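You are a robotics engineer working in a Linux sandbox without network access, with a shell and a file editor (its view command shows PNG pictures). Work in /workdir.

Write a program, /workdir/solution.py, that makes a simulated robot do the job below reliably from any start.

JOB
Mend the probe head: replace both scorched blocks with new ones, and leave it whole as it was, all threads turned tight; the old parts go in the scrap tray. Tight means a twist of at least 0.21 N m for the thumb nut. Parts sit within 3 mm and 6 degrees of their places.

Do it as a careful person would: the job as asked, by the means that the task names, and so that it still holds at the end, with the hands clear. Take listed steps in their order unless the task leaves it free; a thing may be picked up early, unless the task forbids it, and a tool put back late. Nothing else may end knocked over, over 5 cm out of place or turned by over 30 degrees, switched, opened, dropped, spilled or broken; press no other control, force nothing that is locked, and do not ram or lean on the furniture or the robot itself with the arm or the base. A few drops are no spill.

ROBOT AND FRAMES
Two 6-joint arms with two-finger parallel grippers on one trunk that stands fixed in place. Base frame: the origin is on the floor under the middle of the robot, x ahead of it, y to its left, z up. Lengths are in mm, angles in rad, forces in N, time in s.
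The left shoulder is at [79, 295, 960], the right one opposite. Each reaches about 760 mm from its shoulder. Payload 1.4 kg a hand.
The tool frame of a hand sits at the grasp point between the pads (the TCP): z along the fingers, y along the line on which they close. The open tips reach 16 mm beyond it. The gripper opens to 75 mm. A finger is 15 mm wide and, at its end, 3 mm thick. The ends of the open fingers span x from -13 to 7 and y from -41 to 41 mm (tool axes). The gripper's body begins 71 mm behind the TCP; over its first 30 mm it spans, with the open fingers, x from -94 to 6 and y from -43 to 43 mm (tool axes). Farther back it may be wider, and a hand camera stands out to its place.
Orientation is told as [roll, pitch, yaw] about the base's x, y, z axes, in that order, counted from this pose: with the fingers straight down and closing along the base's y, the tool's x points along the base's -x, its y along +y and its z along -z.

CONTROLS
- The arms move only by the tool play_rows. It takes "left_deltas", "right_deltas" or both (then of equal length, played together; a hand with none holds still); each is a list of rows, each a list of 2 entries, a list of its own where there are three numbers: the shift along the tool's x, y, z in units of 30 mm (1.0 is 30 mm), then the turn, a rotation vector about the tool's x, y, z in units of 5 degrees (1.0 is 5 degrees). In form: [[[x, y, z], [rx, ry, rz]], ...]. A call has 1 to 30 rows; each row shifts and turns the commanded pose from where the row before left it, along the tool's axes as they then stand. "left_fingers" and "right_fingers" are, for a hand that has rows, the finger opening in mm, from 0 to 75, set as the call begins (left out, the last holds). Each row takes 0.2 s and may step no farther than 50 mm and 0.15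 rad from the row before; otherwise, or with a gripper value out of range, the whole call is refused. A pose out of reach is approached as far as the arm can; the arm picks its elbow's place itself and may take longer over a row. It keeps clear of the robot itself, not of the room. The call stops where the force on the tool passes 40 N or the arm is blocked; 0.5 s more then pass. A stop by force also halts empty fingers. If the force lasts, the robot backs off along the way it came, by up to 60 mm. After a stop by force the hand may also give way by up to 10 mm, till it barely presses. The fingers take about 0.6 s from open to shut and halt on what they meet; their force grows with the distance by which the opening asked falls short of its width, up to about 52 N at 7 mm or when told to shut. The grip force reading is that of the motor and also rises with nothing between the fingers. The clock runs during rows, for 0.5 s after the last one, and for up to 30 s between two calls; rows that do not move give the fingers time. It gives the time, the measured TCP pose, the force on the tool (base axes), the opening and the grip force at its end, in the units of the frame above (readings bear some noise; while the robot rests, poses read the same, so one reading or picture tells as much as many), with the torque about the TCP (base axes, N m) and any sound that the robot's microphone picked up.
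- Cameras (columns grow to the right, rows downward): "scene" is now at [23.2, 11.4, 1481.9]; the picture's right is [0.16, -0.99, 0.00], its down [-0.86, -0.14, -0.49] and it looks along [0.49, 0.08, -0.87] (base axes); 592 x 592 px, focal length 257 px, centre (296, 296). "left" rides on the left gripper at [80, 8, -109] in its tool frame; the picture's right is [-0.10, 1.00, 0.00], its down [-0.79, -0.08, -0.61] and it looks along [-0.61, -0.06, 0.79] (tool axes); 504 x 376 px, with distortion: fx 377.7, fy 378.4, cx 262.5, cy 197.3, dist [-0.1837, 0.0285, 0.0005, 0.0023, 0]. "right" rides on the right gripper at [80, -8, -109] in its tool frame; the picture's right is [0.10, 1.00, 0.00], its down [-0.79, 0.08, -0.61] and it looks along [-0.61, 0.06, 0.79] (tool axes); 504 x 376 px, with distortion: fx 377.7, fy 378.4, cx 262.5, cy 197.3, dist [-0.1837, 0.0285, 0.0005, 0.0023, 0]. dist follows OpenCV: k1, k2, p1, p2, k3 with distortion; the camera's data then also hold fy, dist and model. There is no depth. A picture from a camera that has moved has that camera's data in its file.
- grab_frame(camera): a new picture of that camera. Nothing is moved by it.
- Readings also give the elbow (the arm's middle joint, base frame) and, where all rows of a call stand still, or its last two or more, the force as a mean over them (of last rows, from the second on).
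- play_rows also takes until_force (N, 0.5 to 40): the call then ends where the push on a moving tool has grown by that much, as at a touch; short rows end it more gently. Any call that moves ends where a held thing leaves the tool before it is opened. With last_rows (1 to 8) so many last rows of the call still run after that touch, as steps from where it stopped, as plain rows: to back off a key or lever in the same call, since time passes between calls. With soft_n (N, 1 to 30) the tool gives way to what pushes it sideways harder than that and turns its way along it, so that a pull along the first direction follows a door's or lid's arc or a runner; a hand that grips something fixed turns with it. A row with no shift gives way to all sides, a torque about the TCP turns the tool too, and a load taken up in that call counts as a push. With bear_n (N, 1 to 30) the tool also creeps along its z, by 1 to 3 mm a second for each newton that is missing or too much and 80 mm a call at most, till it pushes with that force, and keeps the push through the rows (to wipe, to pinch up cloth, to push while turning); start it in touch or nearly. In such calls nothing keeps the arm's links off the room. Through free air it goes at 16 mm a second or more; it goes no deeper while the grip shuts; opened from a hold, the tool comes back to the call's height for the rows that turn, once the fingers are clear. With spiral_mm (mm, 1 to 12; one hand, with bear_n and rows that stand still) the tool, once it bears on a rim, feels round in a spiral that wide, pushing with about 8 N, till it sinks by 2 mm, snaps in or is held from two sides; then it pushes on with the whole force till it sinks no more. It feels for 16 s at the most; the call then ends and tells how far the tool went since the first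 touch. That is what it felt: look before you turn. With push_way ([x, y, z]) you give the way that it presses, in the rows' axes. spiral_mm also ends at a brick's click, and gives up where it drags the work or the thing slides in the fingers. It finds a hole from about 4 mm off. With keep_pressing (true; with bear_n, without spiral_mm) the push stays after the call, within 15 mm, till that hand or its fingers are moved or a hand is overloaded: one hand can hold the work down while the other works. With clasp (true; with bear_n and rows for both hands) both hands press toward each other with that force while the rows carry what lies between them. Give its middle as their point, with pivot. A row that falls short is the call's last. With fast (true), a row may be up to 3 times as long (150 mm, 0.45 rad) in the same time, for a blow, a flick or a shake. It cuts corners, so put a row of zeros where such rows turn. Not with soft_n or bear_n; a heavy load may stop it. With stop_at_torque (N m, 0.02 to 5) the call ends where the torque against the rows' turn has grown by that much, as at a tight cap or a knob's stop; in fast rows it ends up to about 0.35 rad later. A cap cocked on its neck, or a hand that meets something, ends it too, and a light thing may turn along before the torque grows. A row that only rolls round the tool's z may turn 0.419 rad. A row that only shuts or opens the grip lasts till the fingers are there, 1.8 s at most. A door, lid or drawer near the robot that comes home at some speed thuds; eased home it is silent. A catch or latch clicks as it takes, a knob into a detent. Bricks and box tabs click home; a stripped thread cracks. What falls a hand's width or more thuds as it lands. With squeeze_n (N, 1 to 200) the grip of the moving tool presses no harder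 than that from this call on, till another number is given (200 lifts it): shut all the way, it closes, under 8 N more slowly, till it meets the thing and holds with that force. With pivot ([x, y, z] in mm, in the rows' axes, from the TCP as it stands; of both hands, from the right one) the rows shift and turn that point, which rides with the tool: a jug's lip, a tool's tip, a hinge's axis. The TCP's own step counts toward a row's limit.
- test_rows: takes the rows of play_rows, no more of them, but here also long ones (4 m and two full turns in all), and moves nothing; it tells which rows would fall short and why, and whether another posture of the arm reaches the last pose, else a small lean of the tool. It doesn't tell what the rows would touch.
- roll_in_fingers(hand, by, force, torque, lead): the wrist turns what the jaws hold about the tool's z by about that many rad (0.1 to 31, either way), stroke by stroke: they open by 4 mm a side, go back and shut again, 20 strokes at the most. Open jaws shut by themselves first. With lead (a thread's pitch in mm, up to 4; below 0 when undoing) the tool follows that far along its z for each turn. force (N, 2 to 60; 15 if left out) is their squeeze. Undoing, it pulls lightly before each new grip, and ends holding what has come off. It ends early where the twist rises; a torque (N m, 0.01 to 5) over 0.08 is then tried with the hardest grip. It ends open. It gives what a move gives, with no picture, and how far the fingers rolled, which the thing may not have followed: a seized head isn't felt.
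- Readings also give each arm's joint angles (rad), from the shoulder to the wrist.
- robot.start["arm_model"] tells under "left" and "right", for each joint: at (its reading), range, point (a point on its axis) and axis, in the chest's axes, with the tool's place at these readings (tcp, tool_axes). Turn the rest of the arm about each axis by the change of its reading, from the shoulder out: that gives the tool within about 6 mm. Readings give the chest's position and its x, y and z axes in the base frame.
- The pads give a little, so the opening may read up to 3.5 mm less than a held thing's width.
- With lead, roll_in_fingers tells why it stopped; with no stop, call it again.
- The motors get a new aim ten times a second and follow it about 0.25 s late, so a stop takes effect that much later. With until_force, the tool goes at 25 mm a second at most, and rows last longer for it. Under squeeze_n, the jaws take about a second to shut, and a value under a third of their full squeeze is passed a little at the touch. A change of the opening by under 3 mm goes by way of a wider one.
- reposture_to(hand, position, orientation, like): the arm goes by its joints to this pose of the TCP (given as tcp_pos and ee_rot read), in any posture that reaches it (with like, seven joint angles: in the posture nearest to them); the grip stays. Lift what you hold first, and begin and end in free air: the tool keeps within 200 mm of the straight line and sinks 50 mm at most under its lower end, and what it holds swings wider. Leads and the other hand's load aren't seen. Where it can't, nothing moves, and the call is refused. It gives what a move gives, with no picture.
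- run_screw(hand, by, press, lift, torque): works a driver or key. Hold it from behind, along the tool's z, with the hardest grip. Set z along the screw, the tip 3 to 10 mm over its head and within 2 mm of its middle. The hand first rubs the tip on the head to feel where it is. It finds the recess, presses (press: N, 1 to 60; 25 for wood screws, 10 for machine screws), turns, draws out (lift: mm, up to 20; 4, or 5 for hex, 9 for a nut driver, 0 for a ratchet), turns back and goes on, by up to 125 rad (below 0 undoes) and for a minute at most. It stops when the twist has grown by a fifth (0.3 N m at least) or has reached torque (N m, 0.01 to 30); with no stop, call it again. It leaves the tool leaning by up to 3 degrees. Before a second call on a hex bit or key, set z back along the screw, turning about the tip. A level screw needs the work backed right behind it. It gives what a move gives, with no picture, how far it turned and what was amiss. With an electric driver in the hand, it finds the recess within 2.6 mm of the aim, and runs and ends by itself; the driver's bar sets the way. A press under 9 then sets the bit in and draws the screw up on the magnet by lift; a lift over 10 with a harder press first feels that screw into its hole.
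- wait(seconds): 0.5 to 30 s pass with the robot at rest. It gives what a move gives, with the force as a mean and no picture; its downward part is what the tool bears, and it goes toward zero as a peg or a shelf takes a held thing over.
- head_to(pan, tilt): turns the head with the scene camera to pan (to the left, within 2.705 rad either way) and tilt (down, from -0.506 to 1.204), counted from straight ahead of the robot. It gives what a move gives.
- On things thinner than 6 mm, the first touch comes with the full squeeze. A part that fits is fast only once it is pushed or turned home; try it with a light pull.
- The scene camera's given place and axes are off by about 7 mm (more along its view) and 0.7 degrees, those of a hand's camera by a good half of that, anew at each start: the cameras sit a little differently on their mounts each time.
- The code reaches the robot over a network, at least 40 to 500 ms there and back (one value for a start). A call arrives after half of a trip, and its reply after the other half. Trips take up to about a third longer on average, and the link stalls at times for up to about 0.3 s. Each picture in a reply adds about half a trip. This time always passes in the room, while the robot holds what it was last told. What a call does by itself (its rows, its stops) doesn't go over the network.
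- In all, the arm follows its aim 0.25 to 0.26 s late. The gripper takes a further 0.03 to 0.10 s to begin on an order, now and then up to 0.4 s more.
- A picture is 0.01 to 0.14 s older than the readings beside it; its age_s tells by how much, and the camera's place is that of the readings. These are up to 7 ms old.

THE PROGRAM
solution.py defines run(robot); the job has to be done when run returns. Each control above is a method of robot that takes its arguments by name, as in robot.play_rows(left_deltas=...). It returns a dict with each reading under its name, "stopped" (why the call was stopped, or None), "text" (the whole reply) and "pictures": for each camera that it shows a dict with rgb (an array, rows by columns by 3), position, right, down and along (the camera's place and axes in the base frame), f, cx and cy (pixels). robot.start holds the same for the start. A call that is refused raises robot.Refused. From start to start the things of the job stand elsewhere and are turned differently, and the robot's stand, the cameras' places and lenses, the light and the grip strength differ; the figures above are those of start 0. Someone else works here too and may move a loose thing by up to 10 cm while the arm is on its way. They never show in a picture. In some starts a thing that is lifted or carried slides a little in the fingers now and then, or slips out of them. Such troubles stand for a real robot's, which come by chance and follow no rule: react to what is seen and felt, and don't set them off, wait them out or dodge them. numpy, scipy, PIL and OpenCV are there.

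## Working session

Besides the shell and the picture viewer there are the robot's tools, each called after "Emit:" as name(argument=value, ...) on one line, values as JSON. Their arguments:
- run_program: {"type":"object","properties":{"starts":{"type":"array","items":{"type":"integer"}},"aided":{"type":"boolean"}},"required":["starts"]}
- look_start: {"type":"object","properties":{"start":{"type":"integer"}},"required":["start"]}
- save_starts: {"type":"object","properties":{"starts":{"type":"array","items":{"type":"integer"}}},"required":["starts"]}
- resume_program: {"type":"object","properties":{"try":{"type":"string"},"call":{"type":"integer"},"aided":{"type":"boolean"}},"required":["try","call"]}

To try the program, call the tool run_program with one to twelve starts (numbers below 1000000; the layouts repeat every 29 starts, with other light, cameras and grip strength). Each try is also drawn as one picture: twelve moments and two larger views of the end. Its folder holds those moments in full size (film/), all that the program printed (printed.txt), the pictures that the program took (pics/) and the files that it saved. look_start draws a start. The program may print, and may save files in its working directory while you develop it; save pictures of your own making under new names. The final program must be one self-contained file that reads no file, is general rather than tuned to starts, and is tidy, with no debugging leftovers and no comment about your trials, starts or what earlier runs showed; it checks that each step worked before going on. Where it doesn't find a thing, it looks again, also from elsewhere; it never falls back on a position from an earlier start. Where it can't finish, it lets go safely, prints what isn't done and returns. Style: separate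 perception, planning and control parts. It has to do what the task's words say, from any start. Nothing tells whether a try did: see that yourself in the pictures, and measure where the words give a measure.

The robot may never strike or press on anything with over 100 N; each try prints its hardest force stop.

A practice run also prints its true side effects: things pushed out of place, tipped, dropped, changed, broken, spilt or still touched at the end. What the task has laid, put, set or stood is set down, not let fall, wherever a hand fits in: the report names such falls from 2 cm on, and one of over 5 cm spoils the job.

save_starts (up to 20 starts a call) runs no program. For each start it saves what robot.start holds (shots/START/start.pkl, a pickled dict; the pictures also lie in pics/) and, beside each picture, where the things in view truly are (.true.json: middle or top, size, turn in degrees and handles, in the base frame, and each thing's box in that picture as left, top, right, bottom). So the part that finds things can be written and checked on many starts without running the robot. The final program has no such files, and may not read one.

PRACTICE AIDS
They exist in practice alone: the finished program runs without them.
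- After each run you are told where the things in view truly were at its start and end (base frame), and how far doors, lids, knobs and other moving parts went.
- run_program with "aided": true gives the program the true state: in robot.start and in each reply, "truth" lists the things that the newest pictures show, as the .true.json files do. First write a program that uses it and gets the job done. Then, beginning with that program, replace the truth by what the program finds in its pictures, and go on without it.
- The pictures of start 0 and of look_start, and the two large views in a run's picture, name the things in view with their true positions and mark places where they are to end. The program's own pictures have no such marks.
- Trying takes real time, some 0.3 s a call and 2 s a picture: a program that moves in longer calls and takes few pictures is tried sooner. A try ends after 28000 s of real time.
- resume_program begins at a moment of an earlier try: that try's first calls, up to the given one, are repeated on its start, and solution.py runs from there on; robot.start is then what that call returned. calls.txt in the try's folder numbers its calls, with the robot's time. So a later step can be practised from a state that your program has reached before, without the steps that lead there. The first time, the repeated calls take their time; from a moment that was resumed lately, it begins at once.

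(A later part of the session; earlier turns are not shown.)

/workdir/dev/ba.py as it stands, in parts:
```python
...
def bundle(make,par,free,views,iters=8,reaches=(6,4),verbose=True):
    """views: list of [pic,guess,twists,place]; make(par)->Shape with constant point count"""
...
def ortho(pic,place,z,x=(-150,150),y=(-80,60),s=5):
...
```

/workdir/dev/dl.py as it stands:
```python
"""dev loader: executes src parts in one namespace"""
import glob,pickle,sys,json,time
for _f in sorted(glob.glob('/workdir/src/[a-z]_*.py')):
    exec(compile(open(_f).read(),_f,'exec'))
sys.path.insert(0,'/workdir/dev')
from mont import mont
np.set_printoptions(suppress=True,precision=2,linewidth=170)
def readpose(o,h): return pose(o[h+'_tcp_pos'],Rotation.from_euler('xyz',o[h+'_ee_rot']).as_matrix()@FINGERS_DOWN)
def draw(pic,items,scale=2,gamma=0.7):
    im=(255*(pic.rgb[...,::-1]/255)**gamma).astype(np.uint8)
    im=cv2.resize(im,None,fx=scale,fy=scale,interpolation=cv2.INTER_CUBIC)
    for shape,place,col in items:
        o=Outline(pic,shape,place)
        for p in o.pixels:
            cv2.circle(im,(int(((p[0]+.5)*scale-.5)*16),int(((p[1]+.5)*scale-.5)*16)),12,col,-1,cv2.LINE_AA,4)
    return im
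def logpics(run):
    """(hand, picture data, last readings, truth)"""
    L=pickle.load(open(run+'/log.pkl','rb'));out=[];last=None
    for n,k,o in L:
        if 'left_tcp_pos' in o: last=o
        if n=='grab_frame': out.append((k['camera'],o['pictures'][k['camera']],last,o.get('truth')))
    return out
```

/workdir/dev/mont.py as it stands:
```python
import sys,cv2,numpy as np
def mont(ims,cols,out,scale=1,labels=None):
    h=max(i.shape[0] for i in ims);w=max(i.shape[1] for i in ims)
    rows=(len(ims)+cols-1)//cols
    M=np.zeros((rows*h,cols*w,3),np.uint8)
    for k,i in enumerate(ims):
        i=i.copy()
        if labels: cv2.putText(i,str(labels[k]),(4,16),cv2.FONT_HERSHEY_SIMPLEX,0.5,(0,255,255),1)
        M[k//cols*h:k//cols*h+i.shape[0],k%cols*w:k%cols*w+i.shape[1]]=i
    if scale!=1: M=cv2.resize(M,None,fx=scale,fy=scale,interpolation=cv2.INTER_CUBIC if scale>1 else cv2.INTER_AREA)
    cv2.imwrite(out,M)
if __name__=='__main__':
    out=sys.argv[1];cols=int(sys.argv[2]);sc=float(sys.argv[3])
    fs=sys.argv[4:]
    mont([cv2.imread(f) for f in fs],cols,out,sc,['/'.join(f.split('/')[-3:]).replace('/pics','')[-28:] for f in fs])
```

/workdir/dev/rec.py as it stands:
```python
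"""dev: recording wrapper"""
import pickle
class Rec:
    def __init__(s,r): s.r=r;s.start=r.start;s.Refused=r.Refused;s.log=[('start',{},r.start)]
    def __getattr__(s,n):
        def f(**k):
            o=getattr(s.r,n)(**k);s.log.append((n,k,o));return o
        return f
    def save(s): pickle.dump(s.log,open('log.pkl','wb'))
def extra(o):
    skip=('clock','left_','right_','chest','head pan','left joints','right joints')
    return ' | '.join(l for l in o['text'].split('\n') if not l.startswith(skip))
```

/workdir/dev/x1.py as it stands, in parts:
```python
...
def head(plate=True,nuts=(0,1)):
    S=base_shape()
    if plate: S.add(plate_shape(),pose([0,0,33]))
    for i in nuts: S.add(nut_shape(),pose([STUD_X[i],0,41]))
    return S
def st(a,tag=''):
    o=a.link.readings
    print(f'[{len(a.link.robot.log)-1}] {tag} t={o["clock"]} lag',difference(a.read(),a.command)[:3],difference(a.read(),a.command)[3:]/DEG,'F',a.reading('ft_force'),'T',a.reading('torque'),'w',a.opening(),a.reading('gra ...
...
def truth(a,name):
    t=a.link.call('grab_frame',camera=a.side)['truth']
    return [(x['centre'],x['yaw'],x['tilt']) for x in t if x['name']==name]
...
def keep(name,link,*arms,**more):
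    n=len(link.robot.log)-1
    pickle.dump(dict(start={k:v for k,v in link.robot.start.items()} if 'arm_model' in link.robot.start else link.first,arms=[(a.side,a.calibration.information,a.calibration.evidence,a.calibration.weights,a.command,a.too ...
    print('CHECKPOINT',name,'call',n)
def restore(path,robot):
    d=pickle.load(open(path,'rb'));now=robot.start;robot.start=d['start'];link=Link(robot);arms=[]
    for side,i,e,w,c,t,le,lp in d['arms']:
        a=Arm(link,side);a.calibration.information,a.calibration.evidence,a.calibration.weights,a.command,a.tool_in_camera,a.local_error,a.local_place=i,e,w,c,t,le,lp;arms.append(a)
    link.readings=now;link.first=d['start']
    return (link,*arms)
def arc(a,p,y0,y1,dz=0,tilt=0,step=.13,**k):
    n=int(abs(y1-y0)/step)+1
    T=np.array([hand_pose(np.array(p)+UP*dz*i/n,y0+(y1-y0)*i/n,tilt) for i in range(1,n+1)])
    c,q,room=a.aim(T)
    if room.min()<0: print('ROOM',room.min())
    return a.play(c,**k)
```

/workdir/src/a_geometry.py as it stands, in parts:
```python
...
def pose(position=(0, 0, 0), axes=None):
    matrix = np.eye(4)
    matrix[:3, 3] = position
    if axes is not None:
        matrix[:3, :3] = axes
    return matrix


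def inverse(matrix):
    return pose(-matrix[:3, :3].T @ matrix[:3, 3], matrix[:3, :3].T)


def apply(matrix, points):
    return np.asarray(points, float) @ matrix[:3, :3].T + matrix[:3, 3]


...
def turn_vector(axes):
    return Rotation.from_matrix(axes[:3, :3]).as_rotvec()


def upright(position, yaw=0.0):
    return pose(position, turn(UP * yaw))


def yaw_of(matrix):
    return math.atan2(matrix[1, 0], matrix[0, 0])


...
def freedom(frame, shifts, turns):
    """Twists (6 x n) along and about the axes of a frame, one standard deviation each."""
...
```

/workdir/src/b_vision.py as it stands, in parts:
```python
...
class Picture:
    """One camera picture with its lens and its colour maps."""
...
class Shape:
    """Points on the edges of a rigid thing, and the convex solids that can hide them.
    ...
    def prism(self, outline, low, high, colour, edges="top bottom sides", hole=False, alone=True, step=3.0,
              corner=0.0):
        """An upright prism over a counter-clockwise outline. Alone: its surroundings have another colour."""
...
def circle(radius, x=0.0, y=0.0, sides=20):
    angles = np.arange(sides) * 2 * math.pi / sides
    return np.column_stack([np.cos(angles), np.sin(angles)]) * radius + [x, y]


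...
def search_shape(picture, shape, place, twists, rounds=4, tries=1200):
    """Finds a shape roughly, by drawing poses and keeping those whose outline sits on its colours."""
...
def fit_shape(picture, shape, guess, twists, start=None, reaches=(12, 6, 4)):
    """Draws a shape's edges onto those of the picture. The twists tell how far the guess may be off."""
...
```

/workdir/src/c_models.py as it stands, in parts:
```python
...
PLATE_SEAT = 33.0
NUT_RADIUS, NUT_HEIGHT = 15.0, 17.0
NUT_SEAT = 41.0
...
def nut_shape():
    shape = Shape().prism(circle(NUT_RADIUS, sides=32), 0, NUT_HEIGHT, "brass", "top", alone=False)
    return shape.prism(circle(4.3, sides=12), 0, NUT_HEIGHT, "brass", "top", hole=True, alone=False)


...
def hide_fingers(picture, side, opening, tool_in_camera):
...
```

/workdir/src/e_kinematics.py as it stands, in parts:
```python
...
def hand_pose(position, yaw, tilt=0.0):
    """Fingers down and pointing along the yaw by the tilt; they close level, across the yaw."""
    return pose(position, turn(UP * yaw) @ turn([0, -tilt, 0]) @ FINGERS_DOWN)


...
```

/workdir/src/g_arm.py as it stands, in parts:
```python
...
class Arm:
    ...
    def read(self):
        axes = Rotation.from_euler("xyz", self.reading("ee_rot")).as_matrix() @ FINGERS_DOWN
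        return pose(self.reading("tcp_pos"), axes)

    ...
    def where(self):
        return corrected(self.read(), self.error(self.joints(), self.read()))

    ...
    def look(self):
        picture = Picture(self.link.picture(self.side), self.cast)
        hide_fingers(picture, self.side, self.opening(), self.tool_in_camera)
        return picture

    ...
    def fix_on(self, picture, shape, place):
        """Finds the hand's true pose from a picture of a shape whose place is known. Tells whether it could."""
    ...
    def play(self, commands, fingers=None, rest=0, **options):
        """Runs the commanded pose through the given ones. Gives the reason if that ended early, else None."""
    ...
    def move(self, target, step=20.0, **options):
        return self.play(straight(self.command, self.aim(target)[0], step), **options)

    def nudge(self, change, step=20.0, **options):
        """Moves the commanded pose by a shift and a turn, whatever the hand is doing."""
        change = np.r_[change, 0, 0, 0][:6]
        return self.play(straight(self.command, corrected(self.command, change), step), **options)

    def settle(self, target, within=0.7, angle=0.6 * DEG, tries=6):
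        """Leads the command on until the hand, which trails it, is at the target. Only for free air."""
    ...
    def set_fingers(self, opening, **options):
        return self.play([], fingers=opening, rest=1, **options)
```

View /workdir/v/a.png

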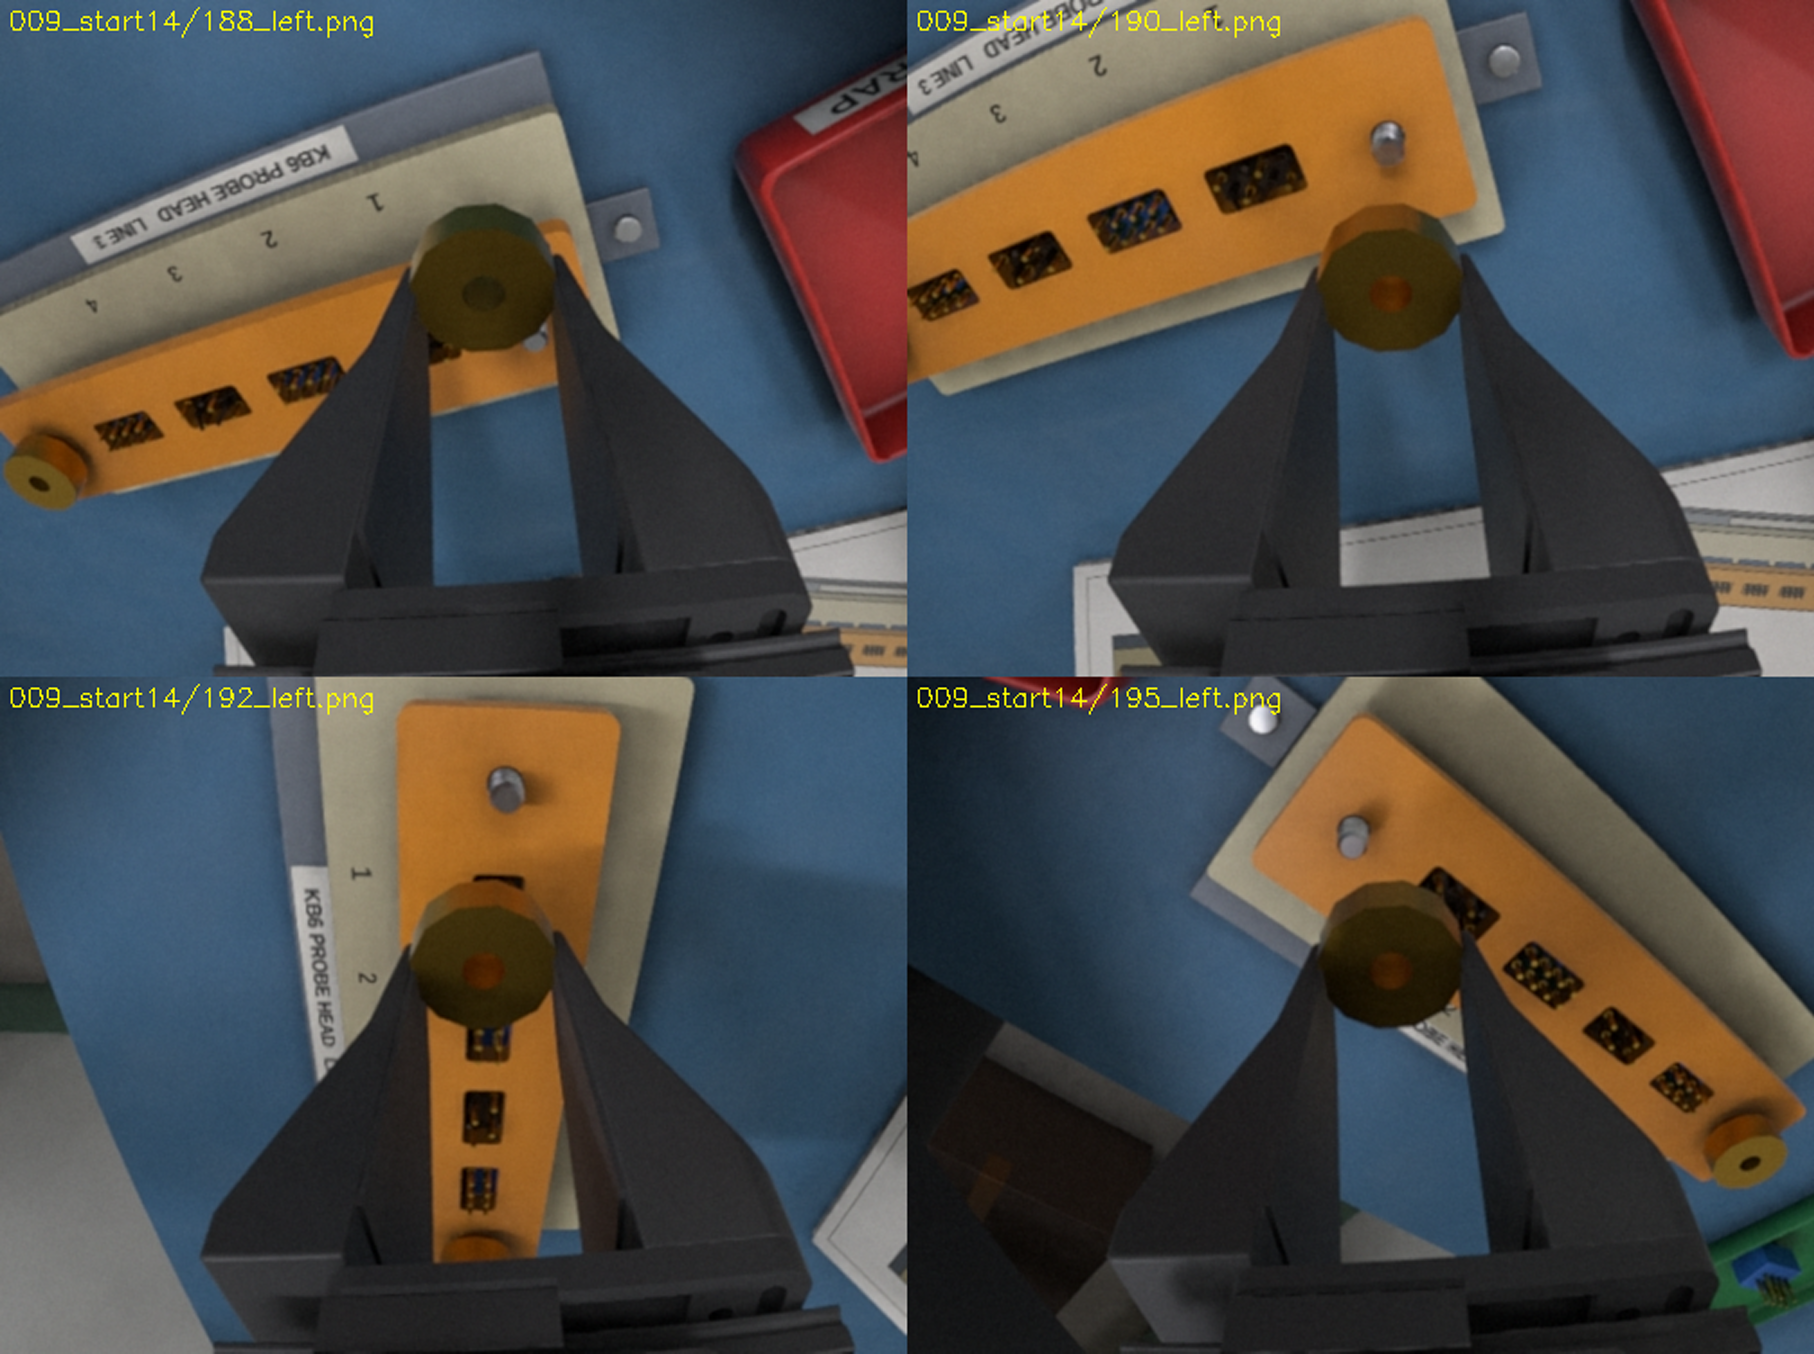

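```bash
cd /workdir
cat > dev/t8.py <<'EOF'
from ba import *
from x1 import head
ck=pickle.load(open('/workdir/runs/009_start14/ck_c.pkl','rb'));tic=ck['arms'][0][5]
P=logpics('/workdir/runs/009_start14')[-5:]
F=upright([388.9,35.4,720],-45*DEG)
views=[];ims=[]
for h,d,last,tr in P:
    pic=Picture(d);hide_fingers(pic,h,last[h+'_gripper_width'],tic)
    g=tic@inverse(readpose(last,h))@F
    tw=freedom(tic,8,3*DEG);S=head(nuts=(1,))
    f=fit_shape(pic,S,g,tw,search_shape(pic,S,g,tw));print(f.support)
    g2=tic@pose([0,0,27],FINGERS_DOWN);tw2=freedom(tic@pose([0,0,15]),(3,1,4),(1*DEG,4*DEG,0))
    N=nut_shape()
    n=fit_shape(pic,N,g2,tw2,search_shape(pic,N,g2,tw2));print(' nut',n.support,(inverse(tic)@n.place)[:3,3],turn_vector(inverse(tic)@n.place@pose(axes=FINGERS_DOWN))/DEG, 'in F',(F@inverse(f.place)@n.place@[0,0,8.5,1])[:3],[x['centre'] for x in tr if x['name']=='thumb nut'][0])
    views.append([pic,f.place,tw,f.place])
    stud=Shape().prism(circle(4,-94,sides=12),41,54,None,'top',alone=False)
    im=draw(pic,[(S,f.place,(0,255,0)),(N,n.place,(0,0,255)),(stud,f.place,(255,0,255))],2)
    im[cv2.resize(pic.hidden.astype(np.uint8),None,fx=2,fy=2)>0]+=np.uint8(40)
    ims.append(im)
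mont(ims[1:],2,'/workdir/v/a.png')
def make(p):
    S=head(nuts=(1,));return S.prism(circle(p['r'],-94,sides=12),41,p['z'],None,'top',alone=False)
bundle(make,dict(r=4,z=54),['r','z'],views[2:])
mont([ortho(v[0],v[3],41,(-110,-78),(-16,16),16) for v in views[2:]],3,'/workdir/v/b.png')
EOF
cd dev; python t8.py
```

```text
0.7212249989986317
 nut 0.8149798862994793 [ 2.05 -0.47 26.14] [-0.01 -0.28  0.  ] in F [321.65  99.01 797.93] [320.0, 98.0, 802.0]
0.6652859480188049
 nut 0.7464105574062705 [ 2.17 -0.57 25.69] [ 0.22 -0.66  0.  ] in F [293.36  70.13 802.17] [292.0, 69.0, 804.0]
0.6716151073811741
 nut 0.8085096403231588 [ 2.02 -0.45 26.19] [-0.03 -0.32 -0.  ] in F [336.05 109.45 802.33] [334.0, 108.0, 806.0]
0.7015287453678304
 nut 0.8226386641609996 [ 1.48 -0.48 26.41] [-0.05 -1.4   0.  ] in F [337.57  80.5  795.85] [336.0, 82.0, 800.0]
0.6519687499637428
 nut 0.8425963704277353 [ 1.96 -0.41 26.3 ] [ 0.03 -0.32  0.  ] in F [331.    92.47 809.95] [331.0, 95.0, 813.0]
support 0.72 rms 0.57 r=3.86(0.08) z=50.94(0.34)
```

View /workdir/v/a.png

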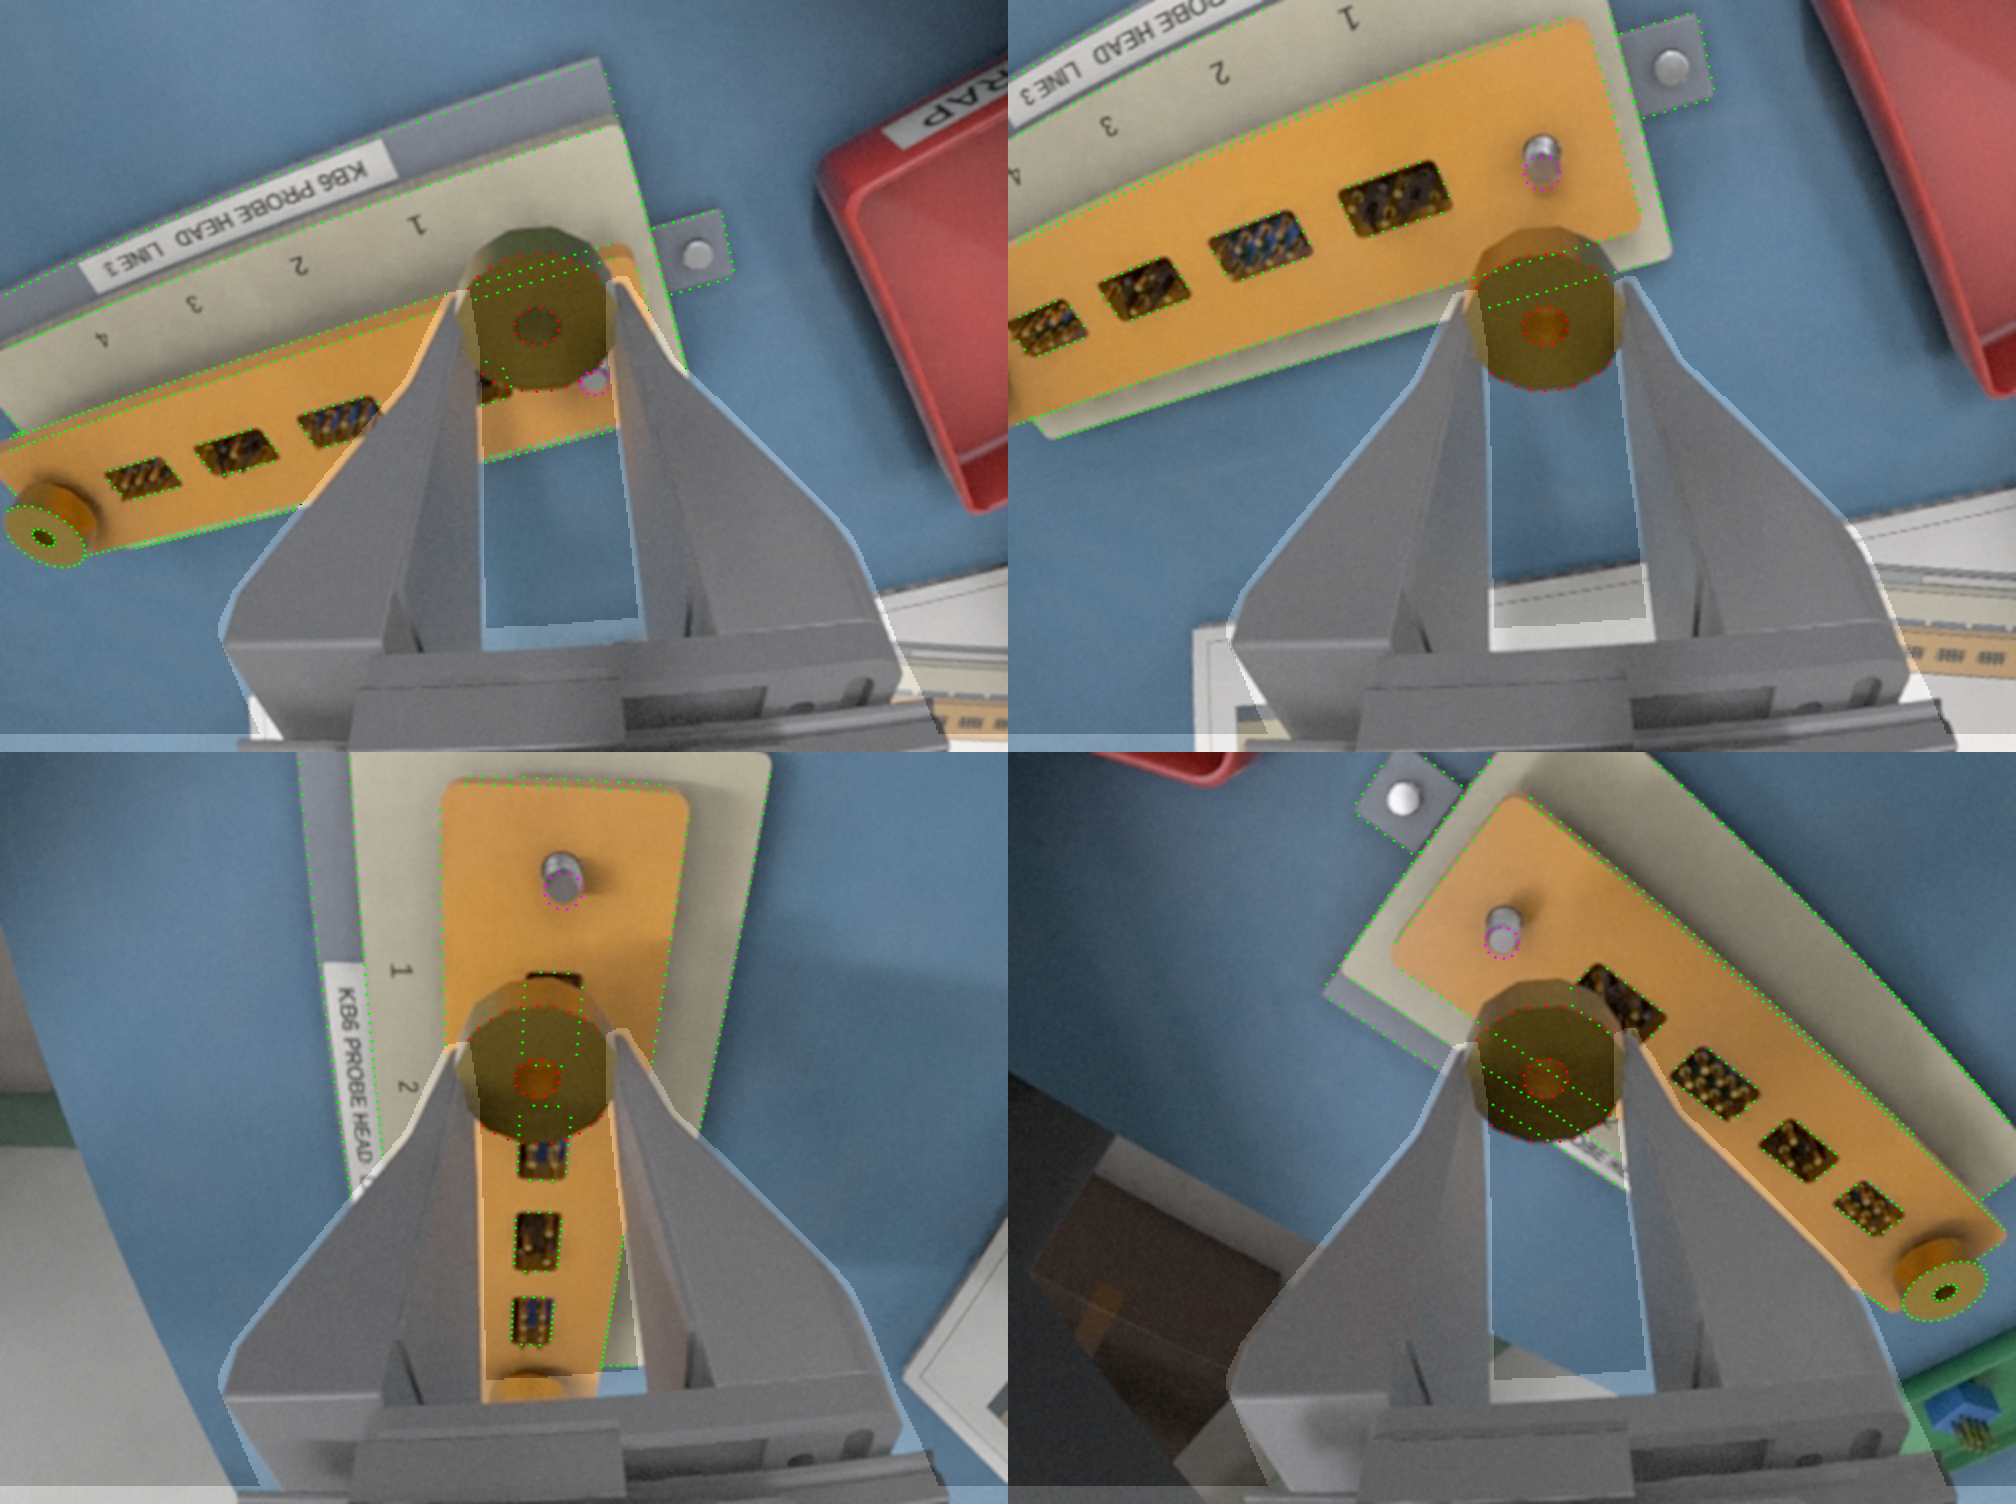

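View /workdir/v/b.png

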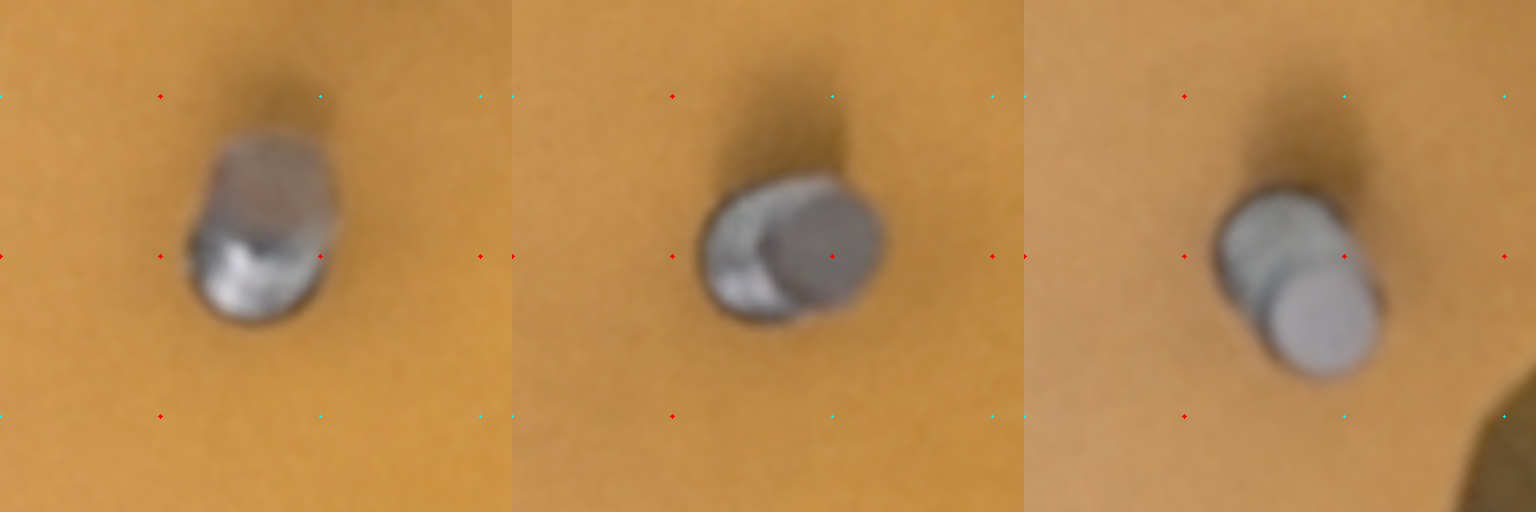

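```bash
cd /workdir; python - <<'EOF'
import re
s=open('src/c_models.py').read()
s=s.replace('NUT_RADIUS, NUT_HEIGHT = 15.0, 17.0','NUT_RADIUS, NUT_HEIGHT = 14.66, 17.0')
open('src/c_models.py','w').write(s)
EOF
cd dev; python t8.py | grep nut; cd ..
cat > solution.py <<'EOF'
import sys; sys.path.insert(0,'/workdir/dev')
from x1 import *
def run(robot):
    robot=Rec(robot)
    try: go(robot)
    finally: robot.save()
def go(robot):
    link,L,R=restore('/workdir/runs/008_start14/ck_b.pkl',robot)
    F=upright([388.9,35.4,720],-45*DEG);S=head(nuts=(1,));N=nut_shape()
    a=L
    y0,y1=-117*DEG,33*DEG
    p=apply(F,[-94,0,63.+14*.6]);y=y0
    for k in range(2):
        a.set_fingers(40);
        if k: arc(a,p,y1,y0,step=.3,fast=True)
        else: p[2]-=4;a.command=a.read();a.move(hand_pose(p,y0));a.settle(hand_pose(p,y0))
        a.set_fingers(24,squeeze_n=200);st(a,'grip')
        arc(a,p,y0,y1,dz=.52,step=.3,fast=True);p[2]+=.52;st(a,f'stroke {k}')
    a.nudge([0,0,12]);st(a);print(truth(a,'thumb nut')[0])
    a.command=a.read()
    def inhand():
        pic=a.look();a.fix_on(pic,S,F);tic=a.tool_in_camera
        g2=tic@pose([0,0,21],FINGERS_DOWN);tw2=freedom(tic@pose([0,0,15]),(3,1,4),(1*DEG,3*DEG,0))
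        n=fit_shape(pic,N,g2,tw2,search_shape(pic,N,g2,tw2));H=inverse(tic)@n.place
        print('nut',n.support,H[:3,3],apply(a.where()@H,[0,0,8.5]),truth(a,'thumb nut')[0]);return H
    H=inhand()
    def target(z,off=(0,0)):
        T=hand_pose([0,0,0],y1);T[:3,3]=apply(F,[-94+off[0],off[1],z])-T[:3,:3]@H[:3,3];return T
    a.move(target(55,(1.5,0)));a.settle(target(54,(1.5,0)));H=inhand();st(a)
    a.play([],rest=2,bear_n=8,spiral_mm=4);st(a,'spiral');print(apply(a.where()@H,[0,0,8.5]),truth(a,'thumb nut')[0])
    a.command=a.read()
    p=a.where()[:3,3].copy();p[:2]=apply(F,[-94,0,0])[:2];p[2]-=1.5
    for k in range(22):
        r=arc(a,p,y1,y0,dz=-.52,step=.3,fast=True,stop_at_torque=.15);p[2]-=.52;st(a,f'in {k}')
        if k<3 or k%4==0 or r: print(truth(a,'thumb nut')[0])
        if r: break
        a.set_fingers(40);
        if k==0: p[2]+=1.5
        arc(a,p,y0,y1,step=.3,fast=True);a.set_fingers(24)
    a.set_fingers(40);st(a,'open');print(truth(a,'thumb nut')[0])
    y=yaw_of(a.where()@pose(axes=FINGERS_DOWN));arc(a,p,y,y1);a.set_fingers(0);st(a,'hard grip');y=y1
    keep('t',link,L,R,p=p)
    for k in range(30):
        arc(a,p,y,y-3*DEG);y-=3*DEG;st(a,f'tight {k}')
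        if k%3==2: print(truth(a,'thumb nut')[0])
    a.set_fingers(40);a.nudge([0,0,40])
EOF
```

```text
 nut 0.80720396441615 [ 2.54 -0.41 24.83] [-0.05 -1.47  0.  ] in F [321.04  98.68 799.23] [320.0, 98.0, 802.0]
 nut 0.7391251259596687 [ 2.67 -0.51 24.38] [ 0.19 -1.84 -0.  ] in F [292.77  69.77 803.57] [292.0, 69.0, 804.0]
 nut 0.798477479010066 [ 2.57 -0.39 24.81] [-0.05 -1.47  0.  ] in F [335.4  109.1  803.71] [334.0, 108.0, 806.0]
 nut 0.8246221582446532 [ 2.12 -0.41 24.93] [-0.05 -2.51  0.  ] in F [336.93  81.07 797.33] [336.0, 82.0, 800.0]
 nut 0.8368239662928367 [ 2.46 -0.35 24.98] [ 0.04 -1.52 -0.  ] in F [331.08  93.13 811.29] [331.0, 95.0, 813.0]
```

Emit:
resume_program(try="runs/008_start14", call=126, aided=true)

```text
start 14: the program crashed; ended at 360 s after 78 calls; force stops 0; side effects: ph nut0 is still touched; picture: runs/010_start14/film.png
truly, at the start (base frame, mm): guard plate middle [389.0, 35.0, 757.0], turned -45.0 degrees; probe block middle [521.0, -176.0, 743.0], turned -31.0 degrees; probe block middle [375.0, 49.0, 747.0], turned -45.0 degrees; probe block middle [581.0, -170.0, 743.0], turned 40.0 degrees; probe block middle [429.0, -5.0, 747.0], turned -45.0 degrees; thumb nut middle [322.0, 102.0, 769.0], turned -45.0 degrees; thumb nut middle [455.0, -31.0, 769.0], turned -45.0 degrees; scorched block middle [349.0, 76.0, 747.0], turned -45.0 degrees; scorched block middle [402.0, 22.0, 747.0], turned -45.0 degrees; scrap tray top [246.0, 232.0, 724.0], turned -29.0 degrees; scrap tray middle [246.0, 232.0, 735.0], turned -29.0 degrees; leaflet middle [550.0, 282.0, 853.0], turned -48.0 degrees; green spares tray middle [554.0, -188.0, 728.0], turned -56.0 degrees
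truly, at the end (base frame, mm): guard plate middle [389.0, 35.0, 757.0], turned -45.0 degrees; probe block middle [521.0, -176.0, 743.0], turned -31.0 degrees; probe block middle [375.0, 49.0, 747.0], turned -45.0 degrees; probe block middle [581.0, -170.0, 743.0], turned 40.0 degrees; probe block middle [429.0, -5.0, 747.0], turned -45.0 degrees; thumb nut middle [322.0, 102.0, 777.0], turned -4.0 degrees; thumb nut middle [455.0, -31.0, 769.0], turned -45.0 degrees; scorched block middle [349.0, 76.0, 747.0], turned -45.0 degrees; scorched block middle [402.0, 22.0, 747.0], turned -45.0 degrees; scrap tray top [246.0, 232.0, 724.0], turned -29.0 degrees; scrap tray middle [246.0, 232.0, 735.0], turned -29.0 degrees; leaflet middle [550.0, 282.0, 853.0], turned -48.0 degrees; green spares tray middle [554.0, -188.0, 728.0], turned -56.0 degrees
 ] T [0.02 0.02 0.15] w 23.6 0.1 
[53] in 6 t=313.2 lag [34.15 -0.62  3.15] [-3.53 -6.13 -0.37] F [ 6.8 -4.4  3. ] T [0.1  0.09 0.13] w 22.8 0.1 
[57] in 7 t=322.2 lag [33.35 -2.12  1.77] [-3.83 -5.54 -0.54] F [ 6.5 -4.8  1.4] T [0.08 0.09 0.17] w 23.2 0.1 
[61] in 8 t=330.7 lag [33.65 -2.22  2.7 ] [-3.94 -5.62 -0.64] F [ 5.6 -4.7  2.8] T [0.   0.07 0.13] w 23.6 0.1 
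([322.0, 102.0, 778.0], -43.0, 4)
[66] in 9 t=339.6 lag [36.65  1.58  1.82] [-2.76 -6.89 -0.47] F [ 7.5 -3.  -0.8] T [-0.01  0.13  0.11] w 23.2 0.0 
[70] in 10 t=348.2 lag [34.66 -2.82  2.04] [-3.87 -6.22 -0.97] F [ 7.9 -5.3 -2.7] T [ 0.09 -0.03  0.11] w 23.2 0.1 
[74] in 11 t=357.3 lag [0. 0. 0.] [0. 0. 0.] F [-1.   1.3  0.8] T [-0.01 -0.04 -0.03] w 23.9 0.1 stopped in row 9 (left hand): the torque grew by the amount asked; the commanded pose is now the measured one
([322.0, 102.0, 777.0], -4.0, 0)
[76] open t=358.8 lag [ 5.2 -2.6  1.9] [-0.63 -1.34 -0.1 ] F [ 3.2 -0.9  3.1] T [0.03 0.14 0.07] w 39.5 0.0 
([322.0, 102.0, 777.0], -4.0, 0)
Traceback (most recent call last):
  File "/workdir/src/g_arm.py", line 20, in call
    reply = getattr(self.robot, name)(**arguments)
  File "/workdir/dev/rec.py", line 7, in f
    o=getattr(s.r,n)(**k);s.log.append((n,k,o));return o
Refused: row 1 steps farther than a row can; nothing moved

The above exception was the direct cause of the following exception:

Traceback (most recent call last):
  File "solution.py", line 5, in run
    try: go(robot)
         ~~^^^^^^^
  File "solution.py", line 41, in go
    y=yaw_of(a.where()@pose(axes=FINGERS_DOWN));arc(a,p,y,y1);a.set_fingers(0);st(a,'hard grip');y=y1
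                                                ~~~^^^^^^^^^^
  File "/workdir/dev/x1.py", line 34, in arc
    return a.play(c,**k)
           ~~~~~~^^^^^^^
  File "/workdir/src/g_arm.py", line 117, in play
    reply = self.link.call("play_rows", **arguments)
  File "/workdir/src/g_arm.py", line 22, in call
    raise Trouble(f"{name} was refused: {refusal}") from refusal
dl.Trouble: play_rows was refused: row 1 steps farther than a row can; nothing moved
```

```bash
cd /workdir; cat runs/010*/printed.txt | cut -c1-330
```

```text
[8] grip t=222.3 lag [-0.11 -1.52 -0.22] [-0.21 -0.27 -0.12] F [0.2 0.3 0.2] T [0.04 0.03 0.03] w 28.9 53.6 
[9] stroke 0 t=224.8 lag [-0.25  0.33 -0.57] [ 0.41 -0.21 -0.3 ] F [2.2 0.3 0.5] T [-0.05  0.04 -0.02] w 28.9 53.4 
[12] grip t=230.2 lag [ 0.03 -1.07  0.36] [ 0.15 -0.03  0.07] F [-1.1  0.3 -1.3] T [ 0.01 -0.01  0.  ] w 28.9 53.6 
[13] stroke 1 t=232.8 lag [-0.15  0.63 -0.5 ] [ 0.16 -0.25 -0.58] F [ 3.1 -0.8 -1.9] T [ 0.03  0.01 -0.02] w 28.9 53.6 
[14]  t=233.8 lag [ 0.45  0.43 -1.3 ] [ 0.18 -0.37 -0.4 ] F [ 0.5  0.9 -2.2] T [-0.04 -0.04 -0.03] w 28.9 53.7 
([323.0, 101.0, 788.0], 174.0, 0)
nut 0.8345612271541483 [ 0.01 -0.13 19.53] [323.54 100.77 788.02] ([323.0, 101.0, 788.0], 174.0, 0)
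nut 0.8447911528144055 [ 0.07 -0.13 19.47] [323.31 100.88 781.97] ([323.0, 101.0, 782.0], 175.0, 0)
[22]  t=237.7 lag [-0.27 -0.39  1.18] [-0.12  0.21  0.48] F [ 0.8 -1.2 -0.2] T [0.02 0.03 0.  ] w 28.9 53.9 
[23] spiral t=255.8 lag [ 0.53  2.91 -5.62] [-1.81  2.6   0.59] F [-3.3 -2.2  7.6] T [ 0.07 -0.2   0.  ] w 28.5 52.4 the left tool went since the first touch: [-0.8, 1.3, -4.5]
[323.26 103.55 775.11] ([322.0, 102.0, 777.0], 177.0, 0)
[25] in 0 t=260.2 lag [-0.16  4.29 -0.07] [ 1.29 -0.13 -0.15] F [-2.9 -6.2 23.9] T [0.2  0.43 0.04] w 28.5 52.5 
([322.0, 102.0, 776.0], 27.0, 0)
[30] in 1 t=269.3 lag [-2.36 -5.11 -6.05] [-0.97  0.86  0.31] F [-6.4 -7.5 11. ] T [ 0.08 -0.22  0.08] w 27.0 35.5 
([322.0, 102.0, 776.0], -57.0, 0)
[35] in 2 t=278.6 lag [34.54 -2.51  1.57] [-4.22 -5.67 -0.62] F [ 6.4 -4.5 -1.7] T [0.1  0.01 0.15] w 23.6 0.1 
([322.0, 102.0, 777.0], 162.0, 0)
[40] in 3 t=287.5 lag [35.64  0.79  2.59] [-3.2  -5.85 -0.3 ] F [ 5.6 -4.4  0.8] T [0.04 0.06 0.12] w 23.9 0.0 
[44] in 4 t=296.0 lag [35.55  1.59  2.71] [-3.41 -5.88 -0.39] F [ 7.5 -4.4  2. ] T [0.08 0.07 0.13] w 23.2 0.0 
([322.0, 102.0, 778.0], -114.0, 6)
[49] in 5 t=305.0 lag [34.65 -0.81  1.23] [-3.41 -5.88 -0.28] F [ 5.6 -3.   2. ] T [0.02 0.02 0.15] w 23.6 0.1 
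[53] in 6 t=313.2 lag [34.15 -0.62  3.15] [-3.53 -6.13 -0.37] F [ 6.8 -4.4  3. ] T [0.1  0.09 0.13] w 22.8 0.1 
[57] in 7 t=322.2 lag [33.35 -2.12  1.77] [-3.83 -5.54 -0.54] F [ 6.5 -4.8  1.4] T [0.08 0.09 0.17] w 23.2 0.1 
[61] in 8 t=330.7 lag [33.65 -2.22  2.7 ] [-3.94 -5.62 -0.64] F [ 5.6 -4.7  2.8] T [0.   0.07 0.13] w 23.6 0.1 
([322.0, 102.0, 778.0], -43.0, 4)
[66] in 9 t=339.6 lag [36.65  1.58  1.82] [-2.76 -6.89 -0.47] F [ 7.5 -3.  -0.8] T [-0.01  0.13  0.11] w 23.2 0.0 
[70] in 10 t=348.2 lag [34.66 -2.82  2.04] [-3.87 -6.22 -0.97] F [ 7.9 -5.3 -2.7] T [ 0.09 -0.03  0.11] w 23.2 0.1 
[74] in 11 t=357.3 lag [0. 0. 0.] [0. 0. 0.] F [-1.   1.3  0.8] T [-0.01 -0.04 -0.03] w 23.9 0.1 stopped in row 9 (left hand): the torque grew by the amount asked; the commanded pose is now the measured one
([322.0, 102.0, 777.0], -4.0, 0)
[76] open t=358.8 lag [ 5.2 -2.6  1.9] [-0.63 -1.34 -0.1 ] F [ 3.2 -0.9  3.1] T [0.03 0.14 0.07] w 39.5 0.0 
([322.0, 102.0, 777.0], -4.0, 0)
Traceback (most recent call last):
  File "/workdir/src/g_arm.py", line 20, in call
    reply = getattr(self.robot, name)(**arguments)
  File "/workdir/dev/rec.py", line 7, in f
    o=getattr(s.r,n)(**k);s.log.append((n,k,o));return o
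Refused: row 1 steps farther than a row can; nothing moved

The above exception was the direct cause of the following exception:

Traceback (most recent call last):
  File "solution.py", line 5, in run
    try: go(robot)
         ~~^^^^^^^
  File "solution.py", line 41, in go
    y=yaw_of(a.where()@pose(axes=FINGERS_DOWN));arc(a,p,y,y1);a.set_fingers(0);st(a,'hard grip');y=y1
                                                ~~~^^^^^^^^^^
  File "/workdir/dev/x1.py", line 34, in arc
    return a.play(c,**k)
           ~~~~~~^^^^^^^
  File "/workdir/src/g_arm.py", line 117, in play
    reply = self.link.call("play_rows", **arguments)
  File "/workdir/src/g_arm.py", line 22, in call
    raise Trouble(f"{name} was refused: {refusal}") from refusal
dl.Trouble: play_rows was refused: row 1 steps farther than a row can; nothing moved
```

```bash
cd /workdir; cat > dev/lg.py <<'EOF'
from dl import *
from rec import extra
run=sys.argv[1];a=int(sys.argv[2]);b=int(sys.argv[3]);h=sys.argv[4] if len(sys.argv)>4 else 'left'
L=pickle.load(open(run+'/log.pkl','rb'))
for i in range(a,min(b+1,len(L))):
    n,k,o=L[i]
    kk={x:(f'{len(v)} rows' if x.endswith('deltas') else v) for x,v in k.items()}
    if h+'_tcp_pos' in o: print(i,n,kk,'t',o['clock'],o[h+'_tcp_pos'],np.array(o[h+'_ee_rot'])/DEG,'F',o[h+'_ft_force'],'T',o[h+'_torque'],o[h+'_gripper_width'],extra(o))
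    else: print(i,n,kk)
EOF
cd dev; python lg.py ../runs/010_start14 20 36
```

```text
20 play_rows {'left_deltas': '1 rows'} t 237.7 [321.0, 97.0, 794.9] [-3.5   2.58 35.29] F [0.8, -1.2, -0.2] T [0.02, 0.03, 0.0] 28.9 
21 grab_frame {'camera': 'left'}
22 grab_frame {'camera': 'left'}
23 play_rows {'left_deltas': '2 rows', 'bear_n': 8, 'spiral_mm': 4} t 255.8 [321.8, 100.3, 788.1] [-3.5   5.5  35.41] F [-3.3, -2.2, 7.6] T [0.07, -0.2, 0.0] 28.5 the left tool went since the first touch: [-0.8, 1.3, -4.5]
24 grab_frame {'camera': 'left'}
25 play_rows {'left_deltas': '9 rows', 'fast': True, 'stop_at_torque': 0.15} t 260.2 [313.3, 101.3, 781.0] [   0.57   -2.52 -115.16] F [-2.9, -6.2, 23.9] T [0.2, 0.43, 0.04] 28.5 
26 grab_frame {'camera': 'left'}
27 play_rows {'left_deltas': '1 rows', 'left_fingers': 40.0} t 261.7 [316.8, 106.3, 776.3] [   0.92   -1.32 -115.39] F [0.3, 0.7, 1.8] T [-0.01, 0.05, -0.02] 40.7 
28 play_rows {'left_deltas': '9 rows', 'fast': True} t 264.2 [323.9, 106.5, 781.0] [-2.12  0.4  34.21] F [2.0, -1.5, -0.2] T [-0.01, 0.05, -0.04] 40.7 
29 play_rows {'left_deltas': '1 rows', 'left_fingers': 24.0} t 265.6 [327.9, 103.4, 781.3] [-3.38 -0.11 34.61] F [3.2, -3.8, 0.2] T [0.29, 0.19, -0.01] 27.0 
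30 play_rows {'left_deltas': '9 rows', 'fast': True, 'stop_at_torque': 0.15} t 269.3 [311.1, 91.9, 776.0] [   0.63   -4.98 -114.71] F [-6.4, -7.5, 11.0] T [0.08, -0.22, 0.08] 27.0 
31 grab_frame {'camera': 'left'}
32 play_rows {'left_deltas': '1 rows', 'left_fingers': 40.0} t 271.6 [309.8, 89.3, 776.8] [   0.63   -5.61 -114.71] F [-0.2, -0.4, -0.3] T [0.0, 0.02, 0.0] 39.9 left hand out of reach, approached as far as the arm can: row 1 (row 1: the arm can't take that pose from this posture; short by 0.0 mm and 0.087 rad)
33 play_rows {'left_deltas': '9 rows', 'fast': True} t 274.1 [327.3, 110.3, 786.8] [-4.18  3.5  34.61] F [3.0, -2.4, 0.8] T [0.07, 0.06, -0.06] 39.9 
34 play_rows {'left_deltas': '1 rows', 'left_fingers': 24.0} t 275.3 [332.6, 111.2, 786.3] [-4.58  2.52 35.18] F [0.6, -1.3, -1.3] T [-0.07, 0.0, 0.01] 23.9 
35 play_rows {'left_deltas': '9 rows', 'fast': True, 'stop_at_torque': 0.15} t 278.6 [348.0, 94.5, 783.1] [   7.96   -5.1  -116.2 ] F [6.4, -4.5, -1.7] T [0.1, 0.01, 0.15] 23.6 
36 grab_frame {'camera': 'left'}
```

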